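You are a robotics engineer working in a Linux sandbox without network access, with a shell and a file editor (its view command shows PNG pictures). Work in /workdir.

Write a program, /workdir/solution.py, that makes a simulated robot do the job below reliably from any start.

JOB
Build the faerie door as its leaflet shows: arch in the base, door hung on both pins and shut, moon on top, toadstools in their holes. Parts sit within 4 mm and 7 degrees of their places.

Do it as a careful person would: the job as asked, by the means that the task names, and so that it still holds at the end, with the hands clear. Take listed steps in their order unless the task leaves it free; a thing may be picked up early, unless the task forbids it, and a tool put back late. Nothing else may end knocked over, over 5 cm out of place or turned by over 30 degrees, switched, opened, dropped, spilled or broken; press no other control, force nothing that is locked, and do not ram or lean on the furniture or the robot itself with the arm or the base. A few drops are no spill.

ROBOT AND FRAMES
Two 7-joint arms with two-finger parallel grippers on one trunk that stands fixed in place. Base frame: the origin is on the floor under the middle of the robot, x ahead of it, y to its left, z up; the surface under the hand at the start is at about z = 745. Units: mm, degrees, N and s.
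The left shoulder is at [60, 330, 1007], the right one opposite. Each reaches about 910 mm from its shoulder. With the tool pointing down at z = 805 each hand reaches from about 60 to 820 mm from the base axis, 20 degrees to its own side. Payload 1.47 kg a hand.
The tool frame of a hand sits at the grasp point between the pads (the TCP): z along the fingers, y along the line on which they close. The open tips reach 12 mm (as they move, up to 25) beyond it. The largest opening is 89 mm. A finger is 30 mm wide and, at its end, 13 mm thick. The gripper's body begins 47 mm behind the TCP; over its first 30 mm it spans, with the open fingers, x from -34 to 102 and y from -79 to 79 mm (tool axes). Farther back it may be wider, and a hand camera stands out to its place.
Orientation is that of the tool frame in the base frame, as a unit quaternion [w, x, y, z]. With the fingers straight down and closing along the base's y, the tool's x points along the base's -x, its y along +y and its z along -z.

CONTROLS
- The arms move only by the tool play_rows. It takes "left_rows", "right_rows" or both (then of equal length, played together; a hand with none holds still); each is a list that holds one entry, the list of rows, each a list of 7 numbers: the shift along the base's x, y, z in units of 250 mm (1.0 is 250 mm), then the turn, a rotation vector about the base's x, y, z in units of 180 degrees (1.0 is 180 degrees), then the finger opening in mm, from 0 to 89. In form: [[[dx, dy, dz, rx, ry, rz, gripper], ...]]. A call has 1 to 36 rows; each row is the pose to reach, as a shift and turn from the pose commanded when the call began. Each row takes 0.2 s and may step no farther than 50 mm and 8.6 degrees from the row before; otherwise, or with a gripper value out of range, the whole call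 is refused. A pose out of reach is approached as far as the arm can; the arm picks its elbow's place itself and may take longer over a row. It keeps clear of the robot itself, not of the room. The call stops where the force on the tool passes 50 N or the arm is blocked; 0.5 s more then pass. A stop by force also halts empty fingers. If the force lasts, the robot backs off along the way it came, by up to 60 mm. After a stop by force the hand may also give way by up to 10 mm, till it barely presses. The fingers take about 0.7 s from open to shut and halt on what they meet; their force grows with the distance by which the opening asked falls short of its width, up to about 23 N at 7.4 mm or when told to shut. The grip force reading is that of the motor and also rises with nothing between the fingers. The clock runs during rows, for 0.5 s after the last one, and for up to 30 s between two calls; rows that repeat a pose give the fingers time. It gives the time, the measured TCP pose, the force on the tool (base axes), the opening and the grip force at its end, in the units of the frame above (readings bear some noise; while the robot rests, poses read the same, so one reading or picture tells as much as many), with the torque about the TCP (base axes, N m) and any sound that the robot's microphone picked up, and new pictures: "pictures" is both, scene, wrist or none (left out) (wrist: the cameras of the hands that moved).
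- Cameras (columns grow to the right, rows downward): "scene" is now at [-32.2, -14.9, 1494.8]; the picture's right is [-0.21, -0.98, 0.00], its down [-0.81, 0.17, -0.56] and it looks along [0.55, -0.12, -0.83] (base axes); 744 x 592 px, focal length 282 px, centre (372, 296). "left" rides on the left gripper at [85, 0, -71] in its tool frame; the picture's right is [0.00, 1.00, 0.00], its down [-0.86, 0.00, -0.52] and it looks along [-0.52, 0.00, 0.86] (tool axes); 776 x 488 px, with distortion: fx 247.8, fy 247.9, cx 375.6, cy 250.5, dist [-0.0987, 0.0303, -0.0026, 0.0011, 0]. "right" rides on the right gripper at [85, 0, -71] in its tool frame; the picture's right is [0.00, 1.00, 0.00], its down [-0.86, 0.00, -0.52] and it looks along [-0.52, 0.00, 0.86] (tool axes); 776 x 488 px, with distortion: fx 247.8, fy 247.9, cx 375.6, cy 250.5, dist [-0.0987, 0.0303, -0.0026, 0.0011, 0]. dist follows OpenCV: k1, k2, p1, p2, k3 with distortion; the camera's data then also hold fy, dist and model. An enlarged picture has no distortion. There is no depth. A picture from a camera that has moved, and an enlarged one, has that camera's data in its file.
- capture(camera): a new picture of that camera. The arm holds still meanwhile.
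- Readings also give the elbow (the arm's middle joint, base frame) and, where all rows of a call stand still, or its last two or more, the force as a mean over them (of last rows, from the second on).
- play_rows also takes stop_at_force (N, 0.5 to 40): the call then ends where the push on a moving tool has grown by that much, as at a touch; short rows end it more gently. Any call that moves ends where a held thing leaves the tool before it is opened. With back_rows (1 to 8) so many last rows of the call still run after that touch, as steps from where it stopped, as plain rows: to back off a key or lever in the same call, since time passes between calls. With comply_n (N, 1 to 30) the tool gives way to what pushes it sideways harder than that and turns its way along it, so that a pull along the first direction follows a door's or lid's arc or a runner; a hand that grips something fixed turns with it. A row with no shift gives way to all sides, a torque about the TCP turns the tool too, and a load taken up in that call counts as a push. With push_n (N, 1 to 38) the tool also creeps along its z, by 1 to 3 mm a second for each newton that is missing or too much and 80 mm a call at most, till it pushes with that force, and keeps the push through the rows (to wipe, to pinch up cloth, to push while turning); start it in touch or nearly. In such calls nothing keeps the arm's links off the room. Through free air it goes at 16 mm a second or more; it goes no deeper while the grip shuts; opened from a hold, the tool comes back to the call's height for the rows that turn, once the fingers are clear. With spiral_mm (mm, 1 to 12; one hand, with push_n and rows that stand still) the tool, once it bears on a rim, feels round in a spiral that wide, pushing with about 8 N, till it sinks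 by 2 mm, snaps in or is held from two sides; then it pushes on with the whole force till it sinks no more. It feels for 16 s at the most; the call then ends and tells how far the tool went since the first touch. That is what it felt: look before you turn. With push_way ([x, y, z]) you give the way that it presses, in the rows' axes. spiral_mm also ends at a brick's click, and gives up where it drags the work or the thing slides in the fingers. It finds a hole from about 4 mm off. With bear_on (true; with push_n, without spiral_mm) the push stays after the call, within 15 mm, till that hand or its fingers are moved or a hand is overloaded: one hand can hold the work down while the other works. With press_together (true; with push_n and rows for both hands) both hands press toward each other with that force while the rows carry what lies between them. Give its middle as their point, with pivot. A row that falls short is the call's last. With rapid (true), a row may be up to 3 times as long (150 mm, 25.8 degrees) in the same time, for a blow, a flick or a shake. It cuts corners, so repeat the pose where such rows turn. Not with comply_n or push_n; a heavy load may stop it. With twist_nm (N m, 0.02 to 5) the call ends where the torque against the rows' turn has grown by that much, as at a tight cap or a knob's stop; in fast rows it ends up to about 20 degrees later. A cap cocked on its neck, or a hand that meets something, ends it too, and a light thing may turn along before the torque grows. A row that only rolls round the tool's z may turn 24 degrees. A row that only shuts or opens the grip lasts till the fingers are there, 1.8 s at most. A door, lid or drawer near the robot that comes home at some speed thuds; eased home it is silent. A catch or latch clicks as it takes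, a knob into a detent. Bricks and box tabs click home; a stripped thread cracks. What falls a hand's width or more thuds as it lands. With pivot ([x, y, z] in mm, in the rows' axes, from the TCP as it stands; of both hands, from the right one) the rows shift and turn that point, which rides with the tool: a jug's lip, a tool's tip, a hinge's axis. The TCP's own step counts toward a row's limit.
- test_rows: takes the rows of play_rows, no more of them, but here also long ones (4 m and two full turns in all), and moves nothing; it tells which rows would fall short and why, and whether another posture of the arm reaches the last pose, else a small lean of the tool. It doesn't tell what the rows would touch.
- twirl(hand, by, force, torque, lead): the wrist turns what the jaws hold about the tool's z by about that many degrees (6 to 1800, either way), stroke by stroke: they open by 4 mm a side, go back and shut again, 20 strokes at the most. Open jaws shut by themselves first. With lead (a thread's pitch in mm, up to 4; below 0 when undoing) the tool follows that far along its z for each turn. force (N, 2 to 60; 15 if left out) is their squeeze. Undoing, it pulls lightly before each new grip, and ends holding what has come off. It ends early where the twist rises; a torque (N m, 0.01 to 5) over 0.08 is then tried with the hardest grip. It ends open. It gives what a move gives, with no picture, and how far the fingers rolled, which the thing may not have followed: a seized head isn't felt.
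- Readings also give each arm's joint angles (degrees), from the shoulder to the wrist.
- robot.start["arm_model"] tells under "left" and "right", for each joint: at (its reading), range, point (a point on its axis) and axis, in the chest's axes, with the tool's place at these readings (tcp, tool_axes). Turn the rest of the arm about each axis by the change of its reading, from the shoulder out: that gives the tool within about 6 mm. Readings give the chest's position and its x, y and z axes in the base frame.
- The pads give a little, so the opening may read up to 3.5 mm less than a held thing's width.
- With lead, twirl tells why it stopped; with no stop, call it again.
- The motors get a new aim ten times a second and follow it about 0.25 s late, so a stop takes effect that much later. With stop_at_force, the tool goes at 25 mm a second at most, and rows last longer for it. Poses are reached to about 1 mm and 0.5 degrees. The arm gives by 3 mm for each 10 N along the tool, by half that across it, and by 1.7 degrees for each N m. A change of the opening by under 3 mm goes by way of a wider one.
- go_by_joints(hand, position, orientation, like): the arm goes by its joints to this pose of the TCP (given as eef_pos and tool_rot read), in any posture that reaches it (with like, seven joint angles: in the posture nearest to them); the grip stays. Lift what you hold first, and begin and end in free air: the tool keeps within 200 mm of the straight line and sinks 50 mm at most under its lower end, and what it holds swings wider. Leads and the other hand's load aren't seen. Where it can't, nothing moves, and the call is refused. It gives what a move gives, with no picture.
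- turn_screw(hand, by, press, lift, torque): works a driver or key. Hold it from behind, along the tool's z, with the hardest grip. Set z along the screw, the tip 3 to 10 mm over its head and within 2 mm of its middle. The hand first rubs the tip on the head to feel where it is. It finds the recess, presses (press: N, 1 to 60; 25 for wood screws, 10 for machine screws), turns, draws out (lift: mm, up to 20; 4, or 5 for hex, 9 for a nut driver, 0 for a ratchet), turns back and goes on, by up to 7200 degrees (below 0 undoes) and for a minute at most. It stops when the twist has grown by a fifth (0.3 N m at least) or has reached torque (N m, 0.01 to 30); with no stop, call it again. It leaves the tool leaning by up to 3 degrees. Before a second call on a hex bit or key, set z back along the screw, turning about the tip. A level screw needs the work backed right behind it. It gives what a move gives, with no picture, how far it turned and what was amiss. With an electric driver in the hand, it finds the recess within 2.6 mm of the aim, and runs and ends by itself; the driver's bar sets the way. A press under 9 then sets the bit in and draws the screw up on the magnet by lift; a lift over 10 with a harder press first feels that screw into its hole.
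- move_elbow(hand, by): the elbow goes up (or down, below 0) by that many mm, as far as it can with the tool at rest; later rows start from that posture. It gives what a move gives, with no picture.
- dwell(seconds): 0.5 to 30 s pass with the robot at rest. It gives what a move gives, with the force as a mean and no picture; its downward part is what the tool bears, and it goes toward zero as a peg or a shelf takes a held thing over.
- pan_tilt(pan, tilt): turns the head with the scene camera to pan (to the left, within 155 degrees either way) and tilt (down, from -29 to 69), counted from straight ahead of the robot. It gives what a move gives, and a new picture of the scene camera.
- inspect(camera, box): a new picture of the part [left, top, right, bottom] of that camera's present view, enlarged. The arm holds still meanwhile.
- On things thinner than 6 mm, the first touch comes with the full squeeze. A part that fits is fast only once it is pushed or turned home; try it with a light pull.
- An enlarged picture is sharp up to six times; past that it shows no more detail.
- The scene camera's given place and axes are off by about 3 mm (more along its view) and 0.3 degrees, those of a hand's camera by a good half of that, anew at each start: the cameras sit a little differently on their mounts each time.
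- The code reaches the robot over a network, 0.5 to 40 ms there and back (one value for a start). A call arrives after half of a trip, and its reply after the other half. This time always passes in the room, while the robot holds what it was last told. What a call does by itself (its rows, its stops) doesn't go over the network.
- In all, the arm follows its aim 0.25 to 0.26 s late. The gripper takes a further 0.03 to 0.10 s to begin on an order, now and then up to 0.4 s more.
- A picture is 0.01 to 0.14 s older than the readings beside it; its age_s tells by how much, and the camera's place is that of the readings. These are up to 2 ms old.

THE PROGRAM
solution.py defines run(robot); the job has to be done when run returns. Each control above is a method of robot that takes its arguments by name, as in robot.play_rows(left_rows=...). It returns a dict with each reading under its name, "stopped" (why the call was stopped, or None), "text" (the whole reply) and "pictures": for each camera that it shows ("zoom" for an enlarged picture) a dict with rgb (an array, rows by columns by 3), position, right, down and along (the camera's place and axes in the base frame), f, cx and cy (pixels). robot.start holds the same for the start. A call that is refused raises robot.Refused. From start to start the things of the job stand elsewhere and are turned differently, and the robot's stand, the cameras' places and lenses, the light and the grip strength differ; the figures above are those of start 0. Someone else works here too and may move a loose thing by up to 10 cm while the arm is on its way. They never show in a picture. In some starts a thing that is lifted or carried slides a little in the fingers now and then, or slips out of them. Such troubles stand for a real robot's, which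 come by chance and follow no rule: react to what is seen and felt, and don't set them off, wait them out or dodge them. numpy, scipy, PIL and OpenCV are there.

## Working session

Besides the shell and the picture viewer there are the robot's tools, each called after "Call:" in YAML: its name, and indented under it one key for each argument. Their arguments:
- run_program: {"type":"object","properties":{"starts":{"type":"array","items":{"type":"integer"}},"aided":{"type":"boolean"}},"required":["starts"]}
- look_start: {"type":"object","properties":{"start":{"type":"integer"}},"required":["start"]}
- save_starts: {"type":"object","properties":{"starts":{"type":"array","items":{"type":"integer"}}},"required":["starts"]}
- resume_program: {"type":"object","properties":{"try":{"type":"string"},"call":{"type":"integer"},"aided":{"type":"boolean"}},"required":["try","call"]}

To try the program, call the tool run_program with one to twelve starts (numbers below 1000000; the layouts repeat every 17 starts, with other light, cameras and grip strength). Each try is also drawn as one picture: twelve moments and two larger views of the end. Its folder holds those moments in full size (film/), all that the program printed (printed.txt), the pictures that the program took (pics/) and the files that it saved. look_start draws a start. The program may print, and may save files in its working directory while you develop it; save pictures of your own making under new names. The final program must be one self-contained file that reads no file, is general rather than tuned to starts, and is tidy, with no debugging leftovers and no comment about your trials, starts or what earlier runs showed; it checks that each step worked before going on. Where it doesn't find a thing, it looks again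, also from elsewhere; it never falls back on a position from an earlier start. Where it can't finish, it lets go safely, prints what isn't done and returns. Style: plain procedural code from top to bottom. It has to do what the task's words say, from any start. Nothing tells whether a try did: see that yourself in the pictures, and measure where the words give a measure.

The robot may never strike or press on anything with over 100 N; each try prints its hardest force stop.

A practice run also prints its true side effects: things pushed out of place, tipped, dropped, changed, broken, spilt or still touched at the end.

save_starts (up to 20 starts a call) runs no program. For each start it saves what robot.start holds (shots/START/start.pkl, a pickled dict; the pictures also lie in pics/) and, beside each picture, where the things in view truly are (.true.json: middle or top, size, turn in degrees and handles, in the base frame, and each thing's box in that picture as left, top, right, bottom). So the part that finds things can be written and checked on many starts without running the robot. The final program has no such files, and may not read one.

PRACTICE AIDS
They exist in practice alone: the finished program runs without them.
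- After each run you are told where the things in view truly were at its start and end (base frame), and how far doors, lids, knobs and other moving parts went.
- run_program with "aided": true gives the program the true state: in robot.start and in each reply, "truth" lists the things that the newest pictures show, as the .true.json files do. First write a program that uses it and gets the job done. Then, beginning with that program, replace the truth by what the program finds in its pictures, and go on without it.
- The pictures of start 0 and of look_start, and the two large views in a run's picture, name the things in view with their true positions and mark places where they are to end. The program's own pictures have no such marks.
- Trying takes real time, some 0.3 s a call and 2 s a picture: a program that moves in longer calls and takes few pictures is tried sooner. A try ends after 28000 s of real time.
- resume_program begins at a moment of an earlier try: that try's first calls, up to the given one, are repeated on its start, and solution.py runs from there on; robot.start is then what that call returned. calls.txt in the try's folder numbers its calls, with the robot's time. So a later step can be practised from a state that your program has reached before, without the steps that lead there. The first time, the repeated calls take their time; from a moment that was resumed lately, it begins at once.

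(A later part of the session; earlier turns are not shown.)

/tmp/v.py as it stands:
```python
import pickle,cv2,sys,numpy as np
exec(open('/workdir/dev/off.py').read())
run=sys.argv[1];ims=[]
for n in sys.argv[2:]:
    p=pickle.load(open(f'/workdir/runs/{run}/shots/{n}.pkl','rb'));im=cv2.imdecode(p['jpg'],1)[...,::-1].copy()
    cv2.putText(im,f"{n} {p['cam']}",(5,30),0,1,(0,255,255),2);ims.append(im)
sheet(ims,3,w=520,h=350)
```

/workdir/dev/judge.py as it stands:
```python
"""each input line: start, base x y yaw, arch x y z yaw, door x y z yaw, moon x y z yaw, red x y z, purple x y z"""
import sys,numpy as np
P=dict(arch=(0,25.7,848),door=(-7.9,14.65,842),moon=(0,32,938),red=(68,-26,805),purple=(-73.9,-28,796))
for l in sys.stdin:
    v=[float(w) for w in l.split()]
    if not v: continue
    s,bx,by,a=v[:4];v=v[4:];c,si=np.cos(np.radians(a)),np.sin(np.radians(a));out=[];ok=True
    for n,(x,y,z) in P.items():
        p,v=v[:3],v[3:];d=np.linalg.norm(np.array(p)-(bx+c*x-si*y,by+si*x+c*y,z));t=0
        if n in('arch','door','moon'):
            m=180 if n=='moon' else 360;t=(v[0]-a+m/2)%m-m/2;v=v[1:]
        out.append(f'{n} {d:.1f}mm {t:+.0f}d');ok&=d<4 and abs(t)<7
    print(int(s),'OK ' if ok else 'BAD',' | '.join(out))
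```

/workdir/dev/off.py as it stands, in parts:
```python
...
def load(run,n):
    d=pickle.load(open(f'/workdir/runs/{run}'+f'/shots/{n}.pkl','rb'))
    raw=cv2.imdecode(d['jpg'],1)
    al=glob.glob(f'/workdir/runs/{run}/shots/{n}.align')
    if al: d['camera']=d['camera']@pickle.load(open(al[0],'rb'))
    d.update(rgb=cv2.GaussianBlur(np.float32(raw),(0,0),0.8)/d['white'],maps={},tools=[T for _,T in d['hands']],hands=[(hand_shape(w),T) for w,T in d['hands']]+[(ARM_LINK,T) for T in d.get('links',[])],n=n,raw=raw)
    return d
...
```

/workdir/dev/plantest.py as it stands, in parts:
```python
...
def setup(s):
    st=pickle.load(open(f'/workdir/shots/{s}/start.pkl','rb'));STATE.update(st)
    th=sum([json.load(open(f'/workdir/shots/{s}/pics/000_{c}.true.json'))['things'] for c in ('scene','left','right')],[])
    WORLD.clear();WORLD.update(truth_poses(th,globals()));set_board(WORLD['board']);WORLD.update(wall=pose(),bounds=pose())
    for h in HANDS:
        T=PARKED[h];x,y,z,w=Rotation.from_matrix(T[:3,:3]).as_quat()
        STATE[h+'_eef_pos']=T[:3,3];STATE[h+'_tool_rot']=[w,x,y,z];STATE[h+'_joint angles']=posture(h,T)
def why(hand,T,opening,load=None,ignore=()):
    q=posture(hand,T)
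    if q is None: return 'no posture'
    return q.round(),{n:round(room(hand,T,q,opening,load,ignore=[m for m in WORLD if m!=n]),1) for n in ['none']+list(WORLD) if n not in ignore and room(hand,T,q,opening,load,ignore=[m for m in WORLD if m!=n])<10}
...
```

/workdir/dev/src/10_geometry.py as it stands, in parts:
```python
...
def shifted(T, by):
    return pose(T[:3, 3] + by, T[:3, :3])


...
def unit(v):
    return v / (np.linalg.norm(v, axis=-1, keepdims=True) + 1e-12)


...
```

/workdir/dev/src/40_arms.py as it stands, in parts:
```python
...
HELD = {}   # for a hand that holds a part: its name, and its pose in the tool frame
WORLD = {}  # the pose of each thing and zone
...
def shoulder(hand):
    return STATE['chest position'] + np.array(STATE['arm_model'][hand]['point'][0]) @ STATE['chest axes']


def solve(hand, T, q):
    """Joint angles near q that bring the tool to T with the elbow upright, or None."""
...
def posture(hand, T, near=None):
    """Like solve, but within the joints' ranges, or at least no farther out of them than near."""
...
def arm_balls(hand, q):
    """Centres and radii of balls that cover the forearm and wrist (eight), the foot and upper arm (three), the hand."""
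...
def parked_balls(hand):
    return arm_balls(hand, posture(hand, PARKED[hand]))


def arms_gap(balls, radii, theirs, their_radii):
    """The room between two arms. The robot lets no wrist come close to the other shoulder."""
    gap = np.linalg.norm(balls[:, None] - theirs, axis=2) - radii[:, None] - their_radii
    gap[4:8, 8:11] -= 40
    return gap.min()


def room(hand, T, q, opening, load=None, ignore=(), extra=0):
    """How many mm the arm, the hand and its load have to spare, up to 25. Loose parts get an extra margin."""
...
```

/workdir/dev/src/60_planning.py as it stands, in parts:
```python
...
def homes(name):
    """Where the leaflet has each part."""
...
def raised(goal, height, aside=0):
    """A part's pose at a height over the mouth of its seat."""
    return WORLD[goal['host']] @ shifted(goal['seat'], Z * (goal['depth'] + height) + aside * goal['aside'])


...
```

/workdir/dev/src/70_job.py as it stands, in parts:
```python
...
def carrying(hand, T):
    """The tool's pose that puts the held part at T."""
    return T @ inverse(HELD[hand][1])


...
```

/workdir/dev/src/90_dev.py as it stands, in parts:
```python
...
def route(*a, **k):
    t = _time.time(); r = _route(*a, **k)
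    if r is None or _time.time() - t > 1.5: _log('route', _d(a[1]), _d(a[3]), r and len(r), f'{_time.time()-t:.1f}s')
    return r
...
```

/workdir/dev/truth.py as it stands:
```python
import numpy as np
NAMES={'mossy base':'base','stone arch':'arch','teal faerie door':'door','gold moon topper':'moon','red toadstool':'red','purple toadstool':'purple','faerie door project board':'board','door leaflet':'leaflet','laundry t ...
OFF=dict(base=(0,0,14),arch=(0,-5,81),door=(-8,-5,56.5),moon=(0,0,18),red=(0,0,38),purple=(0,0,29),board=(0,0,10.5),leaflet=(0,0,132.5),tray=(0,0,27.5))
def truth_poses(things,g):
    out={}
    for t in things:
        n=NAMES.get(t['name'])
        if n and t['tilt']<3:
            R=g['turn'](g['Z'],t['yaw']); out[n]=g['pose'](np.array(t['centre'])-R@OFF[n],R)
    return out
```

```bash
cd /workdir && python3 dev/judge.py <<'E'
131 506 -314 -147 520 -335 848 -147 520 -322 842 -146 523 -340 938 -146 434 -329 805 552 -249 796
132 481 -158 161 473 -181 848 161 484 -173 842 160 470 -188 938 -19 425 -111 805 560 -155 796
133 544 -176 -7 548 -151 848 -7 539 -161 842 -7 549 -144 938 -6 609 -210 805 468 -196 796
134 489 -66 -154 500 -89 848 -154 502 -76 842 -153 502 -95 938 -152 417 -72 805 543 -8 796
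135 511 -66 -172 514 -90 848 -172 520 -79 842 -172 515 -97 938 8 439 -49 805 580 -27 796
136 449 -344 -12 454 -320 848 -12 444 -329 842 -11 455 -313 938 169 510 -384 805 370 -358 796
137 437 -92 -81 462 -88 848 -81 450 -82 842 -80 467 -87 938 99 421 -164 805 397 -24 796
138 494 -282 -96 519 -285 848 -96 509 -276 842 -96 525 -286 938 82 460 -347 805 474 -205 796
139 504 -144 127 484 -159 848 127 497 -159 842 127 478 -163 938 127 485 -73 805 571 -186 796
140 560 -49 -9 564 -25 848 -8 555 -34 842 -8 565 -19 938 -9 624 -86 805 483 -67 796
141 509 -199 -44 527 -182 848 -44 514 -184 842 -44 531 -177 938 -45 539 -267 805 436 -168 796
142 626 -206 -68 649 -196 848 -68 636 -193 842 -68 655 -194 938 -68 627 -280 805 572 -148 796
E
grep -n -B25 -A25 "no clear path" runs/041_start133/log.txt | cut -c1-230 | head -90
```

```text
131 OK  arch 0.6mm +0d | door 0.6mm +1d | moon 0.9mm +1d | red 0.8mm +0d | purple 1.5mm +0d
132 OK  arch 1.4mm +0d | door 1.5mm -1d | moon 0.6mm +0d | red 0.3mm +0d | purple 0.6mm +0d
133 OK  arch 1.0mm +0d | door 1.2mm +0d | moon 1.1mm +1d | red 0.7mm +0d | purple 1.4mm +0d
134 OK  arch 0.3mm +0d | door 0.6mm +1d | moon 1.1mm +2d | red 0.7mm +0d | purple 0.5mm +0d
135 OK  arch 1.6mm +0d | door 1.0mm +0d | moon 0.8mm +0d | red 1.3mm +0d | purple 1.0mm +0d
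136 OK  arch 1.2mm +0d | door 1.0mm +1d | moon 0.7mm +1d | red 0.4mm +0d | purple 2.2mm +0d
137 OK  arch 0.4mm +0d | door 0.3mm +1d | moon 1.6mm +0d | red 1.2mm +0d | purple 1.0mm +0d
138 OK  arch 0.6mm +0d | door 0.5mm +0d | moon 1.1mm -2d | red 1.0mm +0d | purple 0.6mm +0d
139 OK  arch 0.7mm +0d | door 0.1mm +0d | moon 0.5mm +0d | red 1.6mm +0d | purple 0.2mm +0d
140 OK  arch 1.4mm +1d | door 0.9mm +1d | moon 1.6mm +0d | red 1.1mm +0d | purple 1.9mm +0d
141 OK  arch 1.5mm +0d | door 1.1mm +0d | moon 1.0mm -1d | red 2.2mm +0d | purple 0.4mm +0d
142 OK  arch 0.9mm +0d | door 0.7mm +0d | moon 0.7mm +0d | red 1.3mm +0d | purple 0.4mm +0d
151-127  324s    measure arch [#48,#49] <549.1,-144.2,767.6 yaw-6.9 z(-0.000,-0.001,1.00)> sure 0.68 moved [1.8 0.1] 
152-127  324s    measure door [#48,#49] <546.4,-156.2,785.0 yaw-6.1 z(0.024,0.004,1.00)> sure 0.63 moved [1.4 1.6] 
153-127  324s    measure door [#48,#49] <546.4,-156.2,785.0 yaw173.9 z(0.025,0.003,1.00)> sure 0.61 moved [1.4 1.6] 
154-127  324s   locate -> True
155-127  324s   door_angle -> -0.81 (0.0s)
156-127  324s  fit_part -> True
157-127  324s  fit_part moon 
158-127  324s   locate moon 
159-128  329s    play r 31 <257.6,-80.4,865.9 yaw-30.0 z(-0.224,0.129,-0.97)> e [-0.3  0.1  0. ] 0.4 F [0.3 0.2 0.2] w 88.9 q [ 45 -17  -2 153  18  50  62]   
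160-130  333s    play r 22 <255.4,-69.1,865.9 yaw60.0 z(-0.129,-0.224,-0.97)> e [ 0.4 -0.1 -0.6] 0.3 F [ 0.5  0.5 -0.5] w 88.9 q [ 53  -7   1 141  -2  61  -5]   
161-131  334s    measure moon [#50,#51] <251.0,-75.9,746.8 yaw-121.8 z(0.001,0.001,1.00)> sure 0.75 moved [0.9 0.6] 
162-131  334s   locate -> True
163-131  336s    plan_move moon -> [right,grasp(1, 0, 0)c12<-5.0,0.0,36.6 yaw180.0 z(0.000,0.000,-1.00)>,goal(arch<0.0,0.0,153.0 yaw180.0 z(0.000,0.000,1.00)>)] (1.4s)
164-131  336s   next_move moon -> [moon,right,grasp(1, 0, 0)c12<-5.0,0.0,36.6 yaw180.0 z(0.000,0.000,-1.00)>,goal(arch<0.0,0.0,153.0 yaw180.0 z(0.000,0.000,1.00)>)] (1.5s)
165-131  336s   take right moon grasp(1, 0, 0)c12<-5.0,0.0,36.6 yaw180.0 z(0.000,0.000,-1.00)> 
166-132  338s    play r 16 <253.8,-71.6,828.0 yaw58.2 z(-0.001,-0.001,-1.00)> e [0.3 0.9 0.4] 0.5 F [ 0.3 -0.2  0.3] w 25.1 q [ 55 -14  -2 157  -1  36  -4]   
167-133  339s    measure moon [#52] <250.9,-75.3,746.8 yaw-121.8 z(0.001,0.001,1.00)> sure 0.70 moved [0.6 0.1] 
168-134  340s    play r 1 <253.7,-71.0,818.0 yaw58.2 z(-0.001,-0.001,-1.00)> e [ 0.2 -0.5  0.7] 0.3 F [-0.1 -0.5  0.5] w 25.1 q [ 56 -12  -2 158  -1  34  -5]   
169-135  340s    play r 1 <253.7,-71.0,818.0 yaw58.2 z(-0.001,-0.001,-1.00)> e [ 0.1 -0.5 -0.2] 0.4 F [ 0.1 -0.4 -0.7] w 25.1 q [ 55 -12  -2 158   0  34  -4]   
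170-136  341s    play r 9 <253.6,-71.0,783.4 yaw58.2 z(-0.001,-0.001,-1.00)> e [-0.2  0.6 -0.3] 0.5 F [ 0.8 -0.6  0.3] w 25.1 q [ 55  -5  -2 158   0  27  -5] 4  
171-137  343s    play r 6 <253.4,-70.4,783.1 yaw58.3 z(-0.005,-0.007,-1.00)> e [-0.1 -0.1 -0.1] 0.0 F [ 0.2  0.3 -0.5] w 10.7 q [ 55  -5  -2 158   0  27  -5]   
172-138  346s    play r 11 <253.3,-70.5,808.0 yaw58.3 z(-0.005,-0.007,-1.00)> e [ 0.2  0.  -0.1] 0.0 F [ 0.1  0.  -0.3] w 10.7 q [ 55 -10  -2 158  -1  32  -4]   
173-138  346s   put right goal(arch<0.0,0.0,153.0 yaw180.0 z(0.000,0.000,1.00)>) 
174-141  350s    hold moon #53 [0.22, 0.6] shift [-1.5  0.2  1.8] turn [-0.1 -0.3  0.2] [0.78, 0.39, 0.53, 0.4] 
175-141  350s    route <253.5,-70.5,807.9 yaw58.3 z(-0.005,-0.007,-1.00)> <555.6,-145.0,989.2 yaw-6.7 z(0.006,0.002,-1.00)> None 0.2s
176:141  350s    !! put there is no clear path for the moon
177-141  350s   recover 
178-141  350s    put_down right 
179-141  350s     put right goal(board<-0.1,-99.9,9.0 yaw-60.0 z(0.000,0.000,1.00)>) 
180-144  354s      hold moon #56 [0.21, 0.61] shift [-0.1  0.1  0.1] turn [-0.1  0.2  0.2] [0.8, 0.31, 0.77, 0.8] 
181-145  359s      !! put the moon left the fingers
182-145  359s     !! put_down the moon left the fingers
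183-145  359s   locate moon 
184-145  359s    survey 
185-146  360s     play r 16 <323.2,-35.6,1084.1 yaw30.3 z(0.005,0.005,-1.00)> e [  -0.5   -0.  -265. ] 0.1 F [-0.3  1.  -1.1] w 0.0 q [ 51   0  -2 144   0  35  18]  ng left the tool 
186-147  363s     play r 15 <316.0,-43.1,1089.1 yaw30.3 z(0.005,0.003,-1.00)> e [ 0.3 -0.4  0. ] 0.0 F [ 0.3 -0.5 -0.9] w 0.0 q [ 48 -18   0 116   0  82  18]   
187-148  366s     play r 26 <400.3,111.6,1006.7 yaw120.0 z(0.000,0.000,-1.00)> e [-0.6 -0.2  0.1] 0.1 F [ 0.2 -0.5 -0.1] w 88.5 q [ 54  16  -2  90   0  74 -68]   
188-150  369s     play r 19 <501.0,-111.2,989.4 yaw30.0 z(-0.224,-0.129,-0.97)> e [-0.2  0.   0.3] 0.3 F [ 0.6  0.6 -0.1] w 88.5 q [ 42  17 -18  91   3  88  -6]   
189-153  375s     play r 50 <333.5,-86.7,989.4 yaw-150.0 z(0.224,0.129,-0.97)> e [ 0.4 -0.3  0.8] 0.5 F [ 0.1 -0.2 -0.5] w 88.5 q [  62  -34  -17  146  -17   53 -154]   
190-154  376s     measure base [#59,#60,#61] <544.1,-176.9,754.0 yaw-6.9 z(0.000,0.000,1.00)> sure 0.51 moved [1.1 0. ] 
191-154  376s     measure board [#59,#60,#61] <417.0,-39.3,745.0 yaw-90.0 z(-0.000,0.000,1.00)> sure 0.34 moved [0.4 0. ] 
192-155  377s     play r 8 <327.3,-90.7,1099.2 yaw-150.3 z(0.220,0.124,-0.97)> e [-0.4  0.3 -0.6] 0.0 F [-0.1 -0.2  0.2] w 88.5 q [  63  -36  -14  130  -14   72 -156]   
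193-158  383s     align base [ 0.9 -0.2 -1.3] [0.04, -0.06, 0.18] 0.69
194-158  383s     measure leaflet [#62] <731.5,178.2,745.0 yaw-86.8 z(-0.000,0.000,1.00)> sure 0.28 moved [1.7 0.3] 
195-158  383s     search_flat leaflet -> [<731.5,178.2,745.0 yaw-86.8 z(-0.000,0.000,1.00)>,0.28] (0.1s)
196-158  383s     measure door [#59,#60,#61,#62] <554.3,-157.7,787.1 yaw-6.0 z(-0.084,0.018,1.00)> sure 0.34 moved [9.2 6.2] 
197-158  386s     search door -> [<533.7,-155.9,896.9 yaw0.4 z(0.199,0.007,-0.98)>,0.21] (3.3s)
198-158  386s     measure red [#59,#60,#61,#62] <500.7,-50.5,753.0 yaw106.0 z(0.042,0.006,1.00)> sure 0.50 moved [1.2 1.4] 
199-158  386s     measure purple [#59,#60,#61,#62] <389.7,16.0,754.0 yaw-45.7 z(0.009,0.009,1.00)> sure 0.46 moved [0.6 0.1] 
200-158  387s     search moon -> [<306.7,-45.4,753.9 yaw-144.9 z(-0.004,-0.017,1.00)>,0.61] (0.4s)
201-158  387s     measure arch [#59,#60,#61,#62] <548.8,-145.0,768.0 yaw-7.1 z(-0.002,-0.003,1.00)> sure 0.61 moved [1.  0.3] 
```

```bash
cd /workdir && grep -n -B14 -A26 "slid too far" runs/041_start134/log.txt | cut -c1-230 | head -70
```

```text
237-198  416s    play r 11 <598.7,148.4,803.1 yaw-5.7 z(0.113,-0.012,-0.99)> e [-0.6  0.5  0.4] 0.0 F [ 0.6  0.1 -0.8] w 13.6 q [42 60  3 53 -8 63 52]   
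238-198  416s   put right goal(base<68.0,-26.0,13.0 yaw-140.0 z(0.000,0.000,1.00)>) 
239-201  419s    hold red #80 [0.62, 0.42] shift [ 1.1 -1.4 -0.2] turn [ 0.1 -0.   0.5] [0.49, 0.4] 
240-203  433s    play r 58 <401.1,-67.2,840.4 yaw-21.2 z(0.900,-0.401,-0.17)> e [-1.2  0.   1.3] 0.3 F [ 0.3 -0.2 -1.1] w 13.6 q [ 93  26 -23 137 -78  73 159] 3  
241-204  434s    play r 4 <401.1,-67.2,840.4 yaw-21.2 z(0.900,-0.401,-0.17)> e [-0.1 -0.2  0.1] 0.5 F [-0.4 -0.2  0.3] w 13.6 q [ 93  26 -23 137 -78  73 158]   
242-205  435s    measure base [#83] <487.3,-65.7,754.0 yaw-154.4 z(-0.000,0.000,1.00)> sure 0.67 moved [1.7 0.5] 
243-205  435s    measure base [#83] <487.3,-65.7,754.0 yaw-154.4 z(-0.000,0.000,1.00)> sure 0.67 moved [1.7 0.5] 
244-205  435s    line_up right goal(base<68.0,-26.0,13.0 yaw-140.0 z(0.000,0.000,1.00)>) 
245-208  439s     hold red #84 [0.55, 0.7] shift [-3.3  0.6 -3.5] turn [-0.  -7.4  0. ] [0.49, 0.5] 
246-209  441s     play r 3 <399.0,-65.0,833.0 yaw-13.1 z(0.910,-0.412,-0.04)> e [ 0.7  0.4 -1.5] 0.4 F [ 0.4 -1.  -0.7] w 13.6 q [ 94  35 -22 133 -76  78 163] 5  
247-210  441s     play r 1 <399.0,-65.0,833.0 yaw-13.1 z(0.910,-0.412,-0.04)> e [-0.5 -0.7 -0.2] 0.4 F [-0.7 -0.2 -0.6] w 13.6 q [ 94  34 -22 134 -76  78 163] 5  
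248-211  442s     play r 1 <399.0,-65.0,833.0 yaw-13.1 z(0.910,-0.412,-0.04)> e [0.5 0.5 0.9] 0.6 F [ 0.2 -0.4 -0.5] w 13.6 q [ 94  34 -22 133 -76  78 162] 5  
249-214  445s     search red -> [<415.3,-71.7,797.2 yaw109.4 z(0.000,0.007,1.00)>,0.28] (0.5s)
250-214  445s     hold red #87 [0.45, 0.69] shift [0.4 0.1 0.4] turn [44.   0.9 -2.1] [0.27, 0.27, 0.09, 0.06, 0.28, 0.17, 0.06, 0.02] 
251:214  445s     !! line_up the red has slid too far in the fingers
252:214  445s    !! put the red has slid too far in the fingers
253-214  445s   recover 
254-214  445s    put_down right 
255-214  445s     put right goal(board<-34.0,-34.8,33.0 yaw0.0 z(0.000,-1.000,0.00)>) 
256-217  450s      search red -> [<365.0,-26.4,852.6 yaw48.8 z(0.753,-0.657,0.01)>,0.11] (0.6s)
257-217  450s      hold red #90 [0.31, 0.53] shift [-1.3 -0.   2.6] turn [-0.   0.8 -0.4] [0.24, 0.24, 0.08, 0.08, 0.11, 0.11, 0.09, 0.03] 
258-217  451s      route <399.5,-64.5,833.9 yaw-6.2 z(0.907,-0.417,-0.05)> <349.9,2.9,814.2 yaw176.6 z(0.079,0.693,-0.72)> None 0.4s
259-217  451s      !! put there is no clear path for the red
260-218  455s     play r 17 <399.5,-64.5,783.3 yaw-6.2 z(0.907,-0.417,-0.05)> e [-0.1  0.3 22. ] 0.0 F [-0.4  0.2 -0.2] w 13.6 q [ 93  39 -21 131 -75  77 165] 4 ose now lies on the row's line, as far along as the tool got 
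261-218  455s     let_go right 
262-219  457s      play r 6 <399.4,-64.2,805.3 yaw-6.2 z(0.907,-0.417,-0.05)> e [ 0.   0.  -0.1] 0.0 F [-0.2 -0.7 -1.6] w 26.9 q [ 93  40 -21 131 -75  77 165]   
263-220  459s      play r 10 <352.8,-42.8,807.9 yaw-6.2 z(0.907,-0.417,-0.05)> e [ 0.   0.9 -0.6] 0.0 F [0.8 0.2 0.1] w 26.9 q [ 97  39 -17 129 -69  82 163]   
264-220  459s     !! put_down there is no clear path for the red
265-220  459s   locate red 
266-222  467s    play r 46 <397.7,-101.0,968.7 yaw-120.0 z(0.129,0.224,-0.97)> e [ 1.1 -0.7 -0.5] 0.3 F [-0.4 -2.  -0.9] w 89.0 q [ 64 -24 -31 142  -8  46 159]   
267-225  474s    play r 43 <451.7,-73.0,968.7 yaw-0.0 z(-0.259,0.000,-0.97)> e [-0.6  0.8  1.1] 0.3 F [ 0.5 -0.1  0.1] w 89.0 q [ 76  15 -51 102  18  83  19]   
268-226  475s    measure base [#93,#94] <488.4,-65.5,754.0 yaw-154.2 z(0.000,0.000,1.00)> sure 0.75 moved [1.1 0.1] 
269-226  475s    measure base [#93,#94] <488.4,-65.5,754.0 yaw-154.2 z(0.000,0.000,1.00)> sure 0.75 moved [1.1 0.2] 
270-226  475s    measure red [#93,#94] <416.5,-72.4,766.2 yaw109.6 z(0.003,0.000,1.00)> sure 0.83 moved [2.3 1.3] 
271-226  475s    measure red [#93,#94] <414.8,-70.7,892.4 yaw109.6 z(0.028,-0.026,-1.00)> sure 0.54 moved [3.7 1.1] 
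272-226  475s   locate -> True
273-226  475s  fit_part -> True
274-226  475s  fit_part purple 
275-226  475s   locate purple 
276-227  478s    play r 18 <260.7,-175.0,920.1 yaw-0.0 z(-0.259,0.000,-0.97)> e [ 1.8 -0.2 -0.6] 0.2 F [-1.3 -0.2  0.5] w 89.0 q [ 72 -37 -38 151 -12  73  47]   
277-229  483s    play r 18 <235.1,-146.3,920.1 yaw90.0 z(-0.000,-0.259,-0.97)> e [-0.9 -0.5  0.2] 0.4 F [-0.6 -0.2  0.4] w 89.0 q [ 96 -39 -37 150 -28  79 -12]   
278-230  484s    measure purple [#95,#96] <232.9,-172.9,745.4 yaw-71.8 z(0.001,-0.001,1.00)> sure 0.65 moved [1.2 1.1] 
```

```bash
cd /workdir && python3 /tmp/v.py 041_start134 84 85 86 87 88 89; cat dev/ed.py
```

```text
def sub(f, *pairs):
    p=f'/workdir/dev/src/{f}'; import glob; p=glob.glob(p+'*')[0]; s=open(p).read()
    for a,b in zip(pairs[::2],pairs[1::2]):
        assert s.count(a)==1,(f,s.count(a),a[:80]); s=s.replace(a,b)
    open(p,'w').write(s)
def fn(f, name, new):
    """replace a whole top-level function"""
    import glob,re; p=glob.glob(f'/workdir/dev/src/{f}*')[0]; s=open(p).read()
    m=re.search(r'^def '+name+r'\(.*?(?=^\S|\Z)',s.replace('\n\n\n','\n\n\n'),re.S|re.M) 
    start=m.start(); rest=s[start:]; k=re.search(r'\n\n\n',rest); end=start+(k.start() if k else len(rest.rstrip('\n')))
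    s=s[:start]+new.strip('\n')+s[end:] if new.strip() else s[:start]+s[end+3:]
    open(p,'w').write(s)
```

View /tmp/a.png

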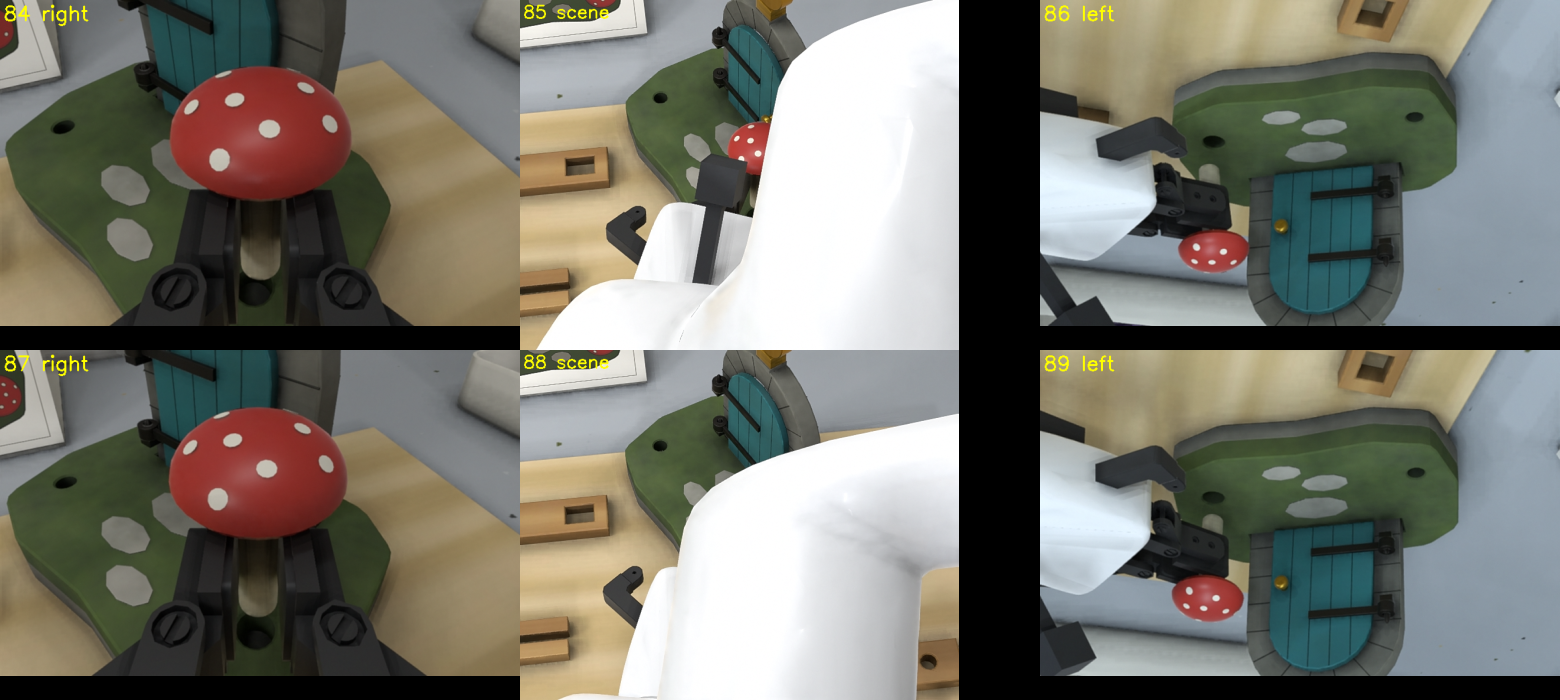

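```bash
cd /workdir && for r in 025 026 027 030 031 032 033 037 041; do grep -H -v -e '^calls' -e 'is built' runs/${r}_*/printed.txt; done | sed 's#runs/##; s#/printed.txt##' | grep -v ': *$' | cut -c1-140 | head -90; cat dev/src/30_vision.py | sed -n 1,130p
```

```text
025_start45:red: the red is not where it was
025_start47:purple: there is no way to move the purple
025_start47:purple: there is no way to move the purple
025_start47:purple: the purple is not where it was
025_start48:moon: the moon left the fingers
026_start55:red: the red is not where it was
026_start57:moon: the moon has slid too far in the fingers
026_start64:moon: the moon left the fingers
027_start67:moon: the moon left the fingers
027_start67:moon: there is no way to move the moon
027_start67:purple: the purple left the fingers
027_start70:red: the red left the fingers
027_start70:red: there is no way to move the red
027_start70:red: there is no way to move the red
027_start70:red: there is no way to move the red
027_start70:red: there is no way to move the red
027_start70:red: there is no way to move the red
027_start70:red: there is no way to move the red
027_start70:red: there is no way to move the red
027_start70:red: there is no way to move the red
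027_start70:red: there is no way to move the red
027_start70:red: there is no way to move the red
027_start70:red: there is no way to move the red
027_start70:red: there is no way to move the red
027_start70:red: there is no way to move the red
027_start70:Not done: red, purple
027_start71:purple: the purple left the fingers
027_start72:red: the red is not where it was
030_start78:moon: the moon left the fingers
030_start82:moon: the left arm did not get there (None)
030_start83:red: the red has slid too far in the fingers
030_start83:The moon is not to be found.
030_start83:door: there is no way to move the door
030_start83:The moon is not to be found.
030_start83:Not done: moon
030_start84:door: the door left the fingers
031_start100:red: the red left the fingers
031_start100:red: the red left the fingers
031_start85:moon: the moon left the fingers
031_start85:purple: the purple is not where it was
031_start87:moon: the moon left the fingers
031_start87:moon: the purple is not where it was
031_start90:door: the door left the fingers
031_start92:red: the red is not where it was
032_start101:purple: the purple is not where it was
032_start104:purple: the purple is not where it was
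032_start104:purple: the purple left the fingers
032_start105:arch: the arch left the fingers
032_start106:arch: the arch left the fingers
032_start94:moon: the moon left the fingers
033_start107:moon: the moon is not where it was
033_start107:purple: the purple left the fingers
033_start109:arch: the arch left the fingers
033_start111:purple: the purple is not where it was
033_start111:The purple is not to be found.
033_start111:Not done: purple
033_start112:purple: there is no clear path for the purple
033_start115:arch: the arch left the fingers
033_start115:arch: the arch left the fingers
033_start115:arch: the arch left the fingers
033_start115:moon: the moon left the fingers
033_start116:moon: there is no clear path for the moon
037_start120:red: the red left the fingers
037_start122:moon: the moon has slid too far in the fingers
037_start126:purple: the purple left the fingers
037_start126:purple: the left arm did not get there (None)
037_start129:moon: the moon left the fingers
037_start129:moon: the moon is not where it was
041_start133:moon: there is no clear path for the moon
041_start133:the moon left the fingers
041_start134:red: the red has slid too far in the fingers
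041_start134:there is no clear path for the red
041_start136:red: the red is not where it was
# ---------------------------------------------------------------- pictures

# Hue, saturation and brightness of each paint, with the table top taken as white.
COLOURS = dict(stone=((12, 68), (0.07, 0.33), (0.15, 0.85)), teal=((155, 205), (0.27, 2), (0.12, 2)),
               gold=((30, 54), (0.64, 2), (0.15, 3)), red=((-14, 14), (0.5, 2), (0.15, 3)),
               purple=((252, 305), (0.24, 2), (0.12, 2)), moss=((64, 100), (0.27, 0.62), (0.12, 0.9)),
               wood=((20, 46), (0.27, 0.64), (0.4, 3)), iron=((-180, 540), (-1, 2), (-1, 0.27)),
               cream=((22, 62), (0.1, 0.33), (0.55, 3)), paper=((-180, 540), (-1, 0.2), (0.95, 3)),
               ink=((-180, 540), (-1, 2), (-1, 0.6)), table=((-180, 540), (-1, 0.14), (0.55, 1.5)),
               plain=((0, 0), (2, 2), (0, 0)))


def likeness(rgb, paint):
    """From 0 to 1: how much each colour looks like a paint."""
    h, s, v = np.moveaxis(cv2.cvtColor(rgb, cv2.COLOR_RGB2HSV), -1, 0)
    hues, sats, values = COLOURS[PAINTS[paint]]
    h = (h - np.mean(hues) + 180) % 360 - 180 + np.mean(hues)
    like = 1.0
    for channel, (low, high), soft in ((h, hues, 8), (s, sats, 0.07), (v, values, 0.14)):
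        like = like * np.clip(np.minimum(channel - low, high - channel) / soft + 0.5, 0, 1)
    return like.astype(np.float32)


def paint_map(shot, paint):
    if paint not in shot['maps']:
        shot['maps'][paint] = likeness(shot['rgb'], paint)
    return shot['maps'][paint]


def project(shot, points):
    """Pixels and depths of points in the base frame."""
    local = apply(inverse(shot['camera']), points)
    depth = np.maximum(local[..., 2], 1.0)
    return local[..., :2] / depth[..., None] * shot['f'] + shot['centre'], depth


def framed(shot, pixels, margin=0):
    return ((pixels >= margin) & (pixels <= np.array(shot['rgb'].shape[1::-1]) - 1 - margin)).all(axis=-1)


def lookup(image, pixels, outside=0.0):
    u, v = np.moveaxis(np.rint(np.clip(pixels, -1, 9999)).astype(int), -1, 0)
    inside = (u >= 0) & (v >= 0) & (u < image.shape[1]) & (v < image.shape[0])
    return np.where(inside, image[v * inside, u * inside], outside)


def outline_mask(shot, shape, T, grow=0):
    mask = np.zeros(shot['rgb'].shape[:2], np.uint8)
    for piece in shape['solids']:
        pixels, depth = project(shot, apply(T, piece['hull'].points))
        if depth.min() > 10:
            cv2.fillConvexPoly(mask, cv2.convexHull(np.rint(pixels).astype(np.int32)), 1)
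    return cv2.dilate(mask, np.ones((2 * grow + 1,) * 2, np.uint8)) > 0


def hidden(points, eye, things):
    """Which points lie behind one of the (shape, pose) things, seen from the eye."""
    blocked = np.zeros(len(points), bool)
    starts, ends = points + 2.0 * unit(eye - points), eye + 30.0 * unit(points - eye)
    for shape, T in things:
        middle = apply(T, shape['middle'])
        near = np.linalg.norm(np.cross(unit(points - eye), middle - eye), axis=1) < shape['radius']
        normals, offsets = shape['planes'][:, :3], shape['planes'][:, 3]
        here = apply(inverse(T), starts[near]) @ normals.T + offsets
        slope = apply(inverse(T), ends[near]) @ normals.T + offsets - here
        crossing = -here / np.where(abs(slope) < 1e-9, 1e-9, slope)
        enter = np.maximum.reduceat(np.where(slope < 0, crossing, 0), shape['starts'], axis=1).clip(0)
        leave = np.minimum.reduceat(np.where(slope >= 0, crossing, 1), shape['starts'], axis=1).clip(None, 1)
        blocked[near] |= (enter < leave).any(axis=1)
    return blocked


# ---------------------------------------------------------------- fitting a shape to pictures

def match_edges(shape, T, shot, reach, others):
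    """For each edge sample in view, the likeliest places of that edge in the picture, within reach mm."""
    edges, eye = shape['edges'], shot['camera'][:3, 3]
    towards = unit(apply(inverse(T), eye) - edges[:, :3])
    n1, n2 = edges[:, 6:9], edges[:, 9:12]
    f1, f2, bend = (n1 * towards).sum(axis=1), (n2 * towards).sum(axis=1), (n1 * n2).sum(axis=1)
    border = (f1 * f2 < 0) | ((bend > 0.9999) & (f1 > 0.2))
    crease = (bend < 0.6) & (np.minimum(f1, f2) > 0.15) & (reach < 3)
    points = apply(T, edges[:, :3])
    end_on = abs((edges[:, 3:6] * towards).sum(axis=1)) >= 0.97
    use = (border | crease) & ~end_on & framed(shot, project(shot, points)[0], 4)
    use[use] = ~hidden(points[use], eye, [(shape, T), *others, *shot['hands']])
    edges, points, border = edges[use], points[use], border[use]
    if not len(edges):
        return None
    pixels, depth = project(shot, points)
    along = unit(project(shot, points + 0.1 * edges[:, 3:6] @ T[:3, :3].T)[0] - pixels)
    across = along[:, ::-1] * (1, -1)
    outward = project(shot, points + 0.1 * edges[:, 12:15] @ T[:3, :3].T)[0] - pixels
    across *= np.where((across * outward).sum(axis=1) < 0, -1, 1)[:, None]
    pitch = np.maximum(reach * shot['f'] / depth / 14, 0.6)
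    offsets = pitch[:, None] * np.arange(-18, 19)
    profile = 0
    for aside in (-1.5, 0, 1.5):
        grid = ((pixels + aside * along)[:, None] + offsets[..., None] * across[:, None]).astype(np.float32)
        profile = profile + cv2.remap(shot['rgb'], grid, None, cv2.INTER_LINEAR, borderMode=cv2.BORDER_REPLICATE) / 3
    like = np.zeros(offsets.shape, np.float32)
    for paint in np.unique(edges[:, 15]).astype(int):
        like[edges[:, 15] == paint] = likeness(profile[edges[:, 15] == paint], paint)
    rise = np.linalg.norm(profile[:, 5:-3] - profile[:, 3:-5], axis=2)
    contrast = rise / (profile[:, 4:-4].mean(axis=2) + 0.15)
    ends_here = like[:, :-8] * (1 - like[:, 8:])
    worth = contrast ** 2 / (contrast ** 2 + 0.12 ** 2) * np.where(border[:, None], 0.25 + 0.75 * ends_here, 0.3)
    before, peak, after = rise[:, :-2], rise[:, 1:-1], rise[:, 2:]
    strength = np.sqrt(peak / (peak.max(axis=1, keepdims=True) + 1e-6))
    worth = worth[:, 1:-1] * ((peak >= before) & (peak > after)) * strength
    place = offsets[:, 5:-5] + pitch[:, None] * (after - before) / (2 * np.maximum(2 * peak - before - after, 1e-6))
    best = np.argsort(-worth, axis=1)[:, :3]
    return dict(shot=shot, local=edges[:, :3], across=across, border=border, worth=np.take_along_axis(worth, best, 1),
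                place=np.take_along_axis(place, best, 1) + (pixels * across).sum(axis=1)[:, None])


def misfits(match, T, spread):
    """Each sample's distance to its best match in mm, that match's weight, and the way to move it there."""
    shot, across = match['shot'], match['across']
    points = apply(T, match['local'])
    pixels, depth = project(shot, points)
    miss = (match['place'] - (pixels * across).sum(axis=1)[:, None]) * (depth / shot['f'])[:, None]
    spread = np.maximum(spread, 0.6 * depth / shot['f'])[:, None]
    weight = match['worth'] / (1 + (miss / spread) ** 2) ** 2
    pick = np.arange(len(miss)), weight.argmax(axis=1)
    ways = np.c_[across, -((pixels - shot['centre']) * across).sum(axis=1) / shot['f']] @ shot['camera'][:3, :3].T
    return miss[pick], weight[pick], points, ways


def fit(shape, T, shots, reaches=(6, 3, 1.5), doubt=(20, 20, 20, 20, 20, 20), axes=np.eye(3), others=(), mount=0):
```

```bash
cd /workdir && cat dev/plantest.py | head -30; sed -n 130,262p dev/src/30_vision.py
```

```text
"""offline planner test: python3 dev/plantest.py layouts..."""
import sys,glob,pickle,json,time
sys.path.insert(0,'/workdir/dev')
exec(''.join(open(f).read() for f in sorted(glob.glob('/workdir/dev/src/[1-7]*.py'))))
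from truth import *
np.set_printoptions(suppress=True,precision=1,linewidth=170)
def setup(s):
    st=pickle.load(open(f'/workdir/shots/{s}/start.pkl','rb'));STATE.update(st)
    th=sum([json.load(open(f'/workdir/shots/{s}/pics/000_{c}.true.json'))['things'] for c in ('scene','left','right')],[])
    WORLD.clear();WORLD.update(truth_poses(th,globals()));set_board(WORLD['board']);WORLD.update(wall=pose(),bounds=pose())
    for h in HANDS:
        T=PARKED[h];x,y,z,w=Rotation.from_matrix(T[:3,:3]).as_quat()
        STATE[h+'_eef_pos']=T[:3,3];STATE[h+'_tool_rot']=[w,x,y,z];STATE[h+'_joint angles']=posture(h,T)
def why(hand,T,opening,load=None,ignore=()):
    q=posture(hand,T)
    if q is None: return 'no posture'
    return q.round(),{n:round(room(hand,T,q,opening,load,ignore=[m for m in WORLD if m!=n]),1) for n in ['none']+list(WORLD) if n not in ignore and room(hand,T,q,opening,load,ignore=[m for m in WORLD if m!=n])<10}
if __name__=='__main__':
  for s in map(int,sys.argv[1:]):
    setup(s);out=[]
    for n in PARTS:
        if n not in WORLD: out.append(n+' ?');continue
        t=time.time();p=choose_move(n,[])
        out.append(f"{n}:{p and (p[0][0],p[1]['kind'],round(p[1]['cost']),p[2]['host'])} {time.time()-t:.0f}s".replace("'",'').replace(' ',''))
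        g=p[2] if p and p[2]['host']!='board' else homes(n)[0]
        WORLD[n]=raised(g,-g['depth']) if n!='door' else WORLD['arch']@hung(0)
    print(s,*out,flush=True)
def fit(shape, T, shots, reaches=(6, 3, 1.5), doubt=(20, 20, 20, 20, 20, 20), axes=np.eye(3), others=(), mount=0):
    """Moves a shape from T till its edges lie on those in the pictures.

    doubt says how far T may be off along and about the given axes. With mount over 0, the camera's
    place on its mount is fitted too. Gives the pose, the share of edges that were met, and the mount's correction.
    """
    frame = np.kron(np.eye(2), axes)
    prior = np.diag(np.r_[np.zeros(6), 1 / (mount * np.array([2, 2, 3, 0.2, 0.2, 0.2]) + 1e-4) ** 2])
    prior[:6, :6] = frame @ np.diag(1 / np.array(doubt, float) ** 2) @ frame.T
    if 'round' in shape:
        prior[3:6, 3:6] += 100 * np.outer(T[:3, 2], T[:3, 2])
    moved, matches, correction = np.zeros(12), [], np.eye(4)
    cameras, shots = [shot['camera'] for shot in shots], [dict(shot) for shot in shots]
    for reach in reaches:
        matches = [m for m in (match_edges(shape, T, shot, reach, others) for shot in shots) if m]
        for spread in reach * np.array([0.8, 0.55, 0.4, 0.3, 0.25]):
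            middle = apply(T, shape['middle'])
            normal, pull = prior.copy(), -prior @ moved
            for match in matches:
                miss, weight, points, ways = misfits(match, T, spread)
                eye, axes_of_camera = match['shot']['camera'][:3, 3], match['shot']['camera'][:3, :3]
                J = np.c_[ways, np.radians(np.cross(points - middle, ways)), -ways @ axes_of_camera,
                          -np.radians(np.cross(points - eye, ways)) @ axes_of_camera]
                normal += J.T * weight @ J / 0.7 ** 2
                pull += J.T * weight @ miss / 0.7 ** 2
            step = np.linalg.solve(normal, pull)
            moved += step
            T = pose(middle + step[:3], turn(step[3:6])) @ shifted(T, -middle)
            correction = pose(moved[6:9], turn(moved[9:]))
            for shot, camera in zip(shots, cameras):
                shot['camera'] = camera @ correction
    met = [misfits(match, T, 0.6)[1][match['border']] for match in matches]
    met = np.concatenate(met + [np.zeros(5)])
    return T, float(np.minimum(met * 2, 1).mean()), correction


def colour_share(shape, T, shots, others, paint):
    """The share of the visible skin with this paint that shows it in the pictures; a half if none is visible."""
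    skin = shape['skin'][shape['skin'][:, 6] == paint][:400]
    points, met, seen = apply(T, skin[:, :3]), 1, 2
    for shot in shots:
        eye, pixels = shot['camera'][:3, 3], project(shot, points)[0]
        facing = (skin[:, 3:6] @ T[:3, :3].T * unit(eye - points)).sum(axis=1).clip(0) * framed(shot, pixels)
        facing[facing > 0] *= ~hidden(points[facing > 0], eye, [(shape, T), *others, *shot['hands']])
        met, seen = met + facing @ lookup(paint_map(shot, paint), pixels), seen + facing.sum()
    return float(met / seen)


# ---------------------------------------------------------------- searching pictures for a shape

def evidence(shape, shot, others):
    """For each paint of a shape: 1 where the picture shows it, -1 where it shows that the shape is not there."""
    maps = np.array([paint_map(shot, paint) for paint in np.unique(painted(shape)[:, 6]).astype(int)])
    if 'backdrop' in shape:  # the board and the table round it: any other colour may be a thing that stands on them
        return maps - maps[::-1]
    against = 1 - maps.max(axis=0)
    for other, T in [*others, *shot['hands']]:
        against[outline_mask(shot, other, T, 2)] = 0
    return maps - against


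def painted(shape):
    return shape['skin'][shape['skin'][:, 6] != PAINTS.index('plain')]


def shrunk(image, shot, mm):
    """A picture averaged over cells some mm wide and framed with zeros, and the cells' width in pixels."""
    cell = max(1, round(mm * shot['f'] / shot['range']))
    rows, columns = np.array(image.shape) // cell
    small = cv2.resize(image[:rows * cell, :columns * cell], (columns, rows), interpolation=cv2.INTER_AREA)
    return np.pad(cv2.blur(small, (3, 3)), 1), cell


def coverage(skin, layers, Rs, ps, shots, maps):
    """How well skin points would cover their paints in the pictures, for many poses at once."""
    total, points = 0, np.float32(np.c_[skin[:, :3], np.ones(len(skin))].T)
    for shot, (images, cell) in zip(shots, maps):
        (u0, v0), f, (_, rows, columns) = (shot['centre'] + 0.5) / cell + 1, shot['f'] / cell, images.shape
        lens = np.array([[f, 0, u0], [0, f, v0], [0, 0, 1]]) @ shot['camera'][:3, :3].T
        away = ps - shot['camera'][:3, 3]
        matrices = np.float32(lens @ np.concatenate([Rs, away[..., None]], axis=2)).transpose(1, 0, 2)
        u, v, depth = (matrices.reshape(-1, 4) @ points).reshape(3, len(ps), -1)
        near = 1 / np.maximum(depth, 20)
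        cells = (v * near).clip(0, rows - 1).astype('i4') * columns + (u * near).clip(0, columns - 1).astype('i4')
        facing = np.float32(np.einsum('pi,pij->pj', -unit(away), Rs)) @ np.float32(skin[:, 3:6].T)
        weight = facing.clip(0) * np.minimum(np.float32(shot['range']) * near, 1.3) ** 2
        total = total + (images.take(cells + layers * rows * columns) * weight).sum(axis=1)
    return 4 * total / len(skin) / len(shots)


def climb(shape, Rs, ps, shots, others, shifts=np.eye(3), turns=np.eye(3)):
    """Improves many guesses by random steps along and about the given axes; gives the best that differ."""
    middle = (ps + Rs @ shape['middle']).mean(axis=0)
    shots = [dict(shot, range=np.linalg.norm(shot['camera'][:3, 3] - middle)) for shot in shots]
    sharp, skin = [evidence(shape, shot, others) for shot in shots], painted(shape)
    layers = np.unique(skin[:, 6], return_inverse=True)[1]
    for scale, keep, count in ((0.25, 160, 70), (0.12, 60, 120), (0.06, 30, 200), (0.025, 30, 400)):
        mm = scale * shape['radius']
        maps = [[shrunk(image, shot, mm / 5) for image in images] for shot, images in zip(shots, sharp)]
        maps = [(np.array([image for image, _ in pairs]), pairs[0][1]) for pairs in maps]
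        scores = coverage(skin[:count], layers[:count], Rs, ps, shots, maps)
        for size in (1.3, 1, 0.5) * 4:
            spin = Rotation.from_rotvec(RANDOM.normal(0, 1.2 * size * scale, (len(ps), len(turns))) @ turns).as_matrix()
            shift = RANDOM.normal(0, 0.7 * size * mm, (len(ps), len(shifts))) @ shifts
            new_Rs, new_ps = spin @ Rs, ps + (Rs - spin @ Rs) @ shape['middle'] + shift
            new = coverage(skin[:count], layers[:count], new_Rs, new_ps, shots, maps)
            better = new > scores
            Rs, ps = np.where(better[:, None, None], new_Rs, Rs), np.where(better[:, None], new_ps, ps)
            scores = np.maximum(new, scores)
        order = np.argsort(-scores)[:keep]
        Rs, ps, scores = Rs[order], ps[order], scores[order]
    best = []
    for R, p, score in zip(Rs, ps, scores):
        if all(np.linalg.norm(p - T[:3, 3]) > 0.3 * shape['radius'] or angle(R[:, 2], T[:3, 2]) > 25 for T, _ in best):
            best.append((pose(p, R), float(score)))
    return best[:3]


def colour_spots(shape, shots, points, others, most):
    """The points where the pictures agree best on a patch of the shape's colour."""
    score, seen = np.zeros(len(points)), np.full(len(points), 0.5)
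    for shot in shots:
        like, pixels = paint_map(shot, shape['paint']), project(shot, points)[0]
        scale = shot['f'] / np.linalg.norm(shot['camera'][:3, 3] - points.mean(axis=0))
        spot, around = (cv2.blur(like, (2 * round(mm * scale) + 1,) * 2) for mm in (6, 1.5 * shape['radius']))
        open_view = ~np.any([outline_mask(shot, *thing) for thing in [*others, *shot['hands']]], axis=0)
        score += lookup(spot - around, pixels)
        seen += lookup(np.maximum(open_view, like), pixels)
    score, spots = score / seen, []
    while len(spots) < most and score.max() > 0.15:
        spots.append(points[score.argmax()])
        score[np.linalg.norm(points - spots[-1], axis=1) < 1.3 * shape['radius']] = 0
    return spots
```

Call:
save_starts:
  starts: [133]

```text
shots/133: start.pkl, pics/000_scene.true.json, pics/000_right.true.json, pics/000_left.true.json
```

```bash
cd /workdir && cat > /tmp/r133.py <<'E'
import sys;sys.argv=sys.argv[:1]
exec(open('/workdir/dev/plantest.py').read().split("if __name__")[0])
setup(133)
s=pickle.load(open('runs/041_start133/shots/56.pkl','rb'))
WORLD.clear();WORLD.update(s['world']);HELD.update(s['held'])
T=s['hands'][1][1];hand='right'
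q=np.array([55,-10,-2,158,-1,32,-4.])
q0=solve(hand,T,q);print(q0, posture(hand,T), posture(hand,T,q0))
goal=homes('moon')[1];end=carrying(hand,raised(goal,22,1));q1=posture(hand,end);print(q1)
print(why(hand,T,10.7,HELD[hand]),why(hand,end,10.7,HELD[hand]))
print(route(hand,T,q0,end,q1,10.7,HELD[hand]) is None)
for inward in (0,0.5):
  qq=q0
  for rise in range(0,300,20):
    P=shifted(T,rise*(Z+inward*unit((shoulder(hand)-T[:3,3])*(1,1,0))));qq=solve(hand,P,qq);print(inward,rise,qq,round(room(hand,P,qq,11,HELD[hand]),1),round(arms_gap(*arm_balls(hand,qq),*parked_balls('left')),1))
E
python3 /tmp/r133.py
```

```text
[ 53.3  -9.8   0.  157.7  -0.   32.6  -4.9] [ 53.3  -9.8   0.  157.7  -0.   32.6  -4.9] [ 53.3  -9.8   0.  157.7  -0.   32.6  -4.9]
[ 20.5  10.2   0.  100.8  -0.   68.7  27.2]
(array([ 53., -10.,   0., 158.,  -0.,  33.,  -5.]), {'bounds': np.float64(2.7)}) (array([ 20.,  10.,   0., 101.,  -0.,  69.,  27.]), {})
True
0 0 [ 53.3  -9.8   0.  157.7  -0.   32.6  -4.9] 2.6 268.5
0 20 [ 53.3 -13.6   0.  157.   -0.   37.1  -4.9] 1.8 268.1
0 40 [ 53.3 -16.9   0.  155.8  -0.   41.6  -4.9] 13.3 265.8
0 60 [ 53.3 -19.8   0.  154.3  -0.   46.   -4.9] 23.0 264.4
0 80 [ 53.3 -22.3   0.  152.6  -0.   50.2  -4.9] 23.0 263.9
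0 100 [ 53.3 -24.4   0.  150.6  -0.   54.3  -4.9] 23.0 264.4
0 120 [ 53.3 -26.2   0.  148.5  -0.   58.2  -4.9] 23.0 265.7
0 140 [ 53.3 -27.6   0.  146.1  -0.   62.   -4.9] 23.0 268.0
0 160 [ 53.3 -28.7   0.  143.5  -0.   65.6  -4.9] 23.0 269.4
0 180 [ 53.3 -29.5   0.  140.8  -0.   69.2  -4.9] 23.0 270.5
0 200 [ 53.3 -30.    0.  137.9  -0.   72.6  -4.9] 23.0 272.5
0 220 [ 53.3 -30.2   0.  134.8  -0.   75.9  -4.9] 23.0 271.0
0 240 [ 53.3 -30.2   0.  131.5  -0.   79.2  -4.9] 23.0 269.8
0 260 [ 53.3 -30.    0.  128.1  -0.   82.4  -4.9] 23.0 269.6
0 280 [ 53.3 -29.6   0.  124.5  -0.   85.5  -4.9] 23.0 270.2
0.5 0 [ 53.3  -9.8   0.  157.7  -0.   32.6  -4.9] 2.6 268.5
0.5 20 [ 53.3 -15.5   0.  158.7  -0.   37.3  -4.9] 1.5 271.9
0.5 40 [ 53.3 -21.1   0.  159.3  -0.   42.3  -4.9] 11.9 273.9
0.5 60 [ 53.3 -26.5   0.  159.5  -0.   47.5  -4.9] 10.8 277.1
0.5 80 [ 53.3 -31.6   0.  159.4  -0.   52.7  -4.9] 0.1 281.3
0.5 100 [ 53.3 -36.2   0.  158.8  -0.   58.   -4.9] 14.2 286.6
0.5 120 [ 53.3 -40.5   0.  157.8  -0.   63.2  -4.9] 9.5 292.8
0.5 140 [ 53.3 -44.2   0.  156.5  -0.   68.2  -4.9] -3.8 300.1
0.5 160 [ 53.3 -47.5   0.  154.8  -0.   73.1  -4.9] -14.8 307.2
0.5 180 [ 53.3 -50.2   0.  152.9  -0.   77.9  -4.9] -23.7 313.7
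0.5 200 [ 53.3 -52.5   0.  150.6  -0.   82.4  -4.9] -30.8 321.2
0.5 220 [ 53.3 -54.3   0.  148.1  -0.   86.7  -4.9] -36.3 325.8
0.5 240 [ 53.3 -55.9   0.  145.4  -0.   91.   -4.9] -41.0 331.2
0.5 260 [ 53.4 -56.9   0.  142.4  -0.   95.   -4.9] -43.8 336.9
0.5 280 [ 53.4 -57.5   0.  139.1  -0.   98.8  -4.9] -45.6 342.6
```

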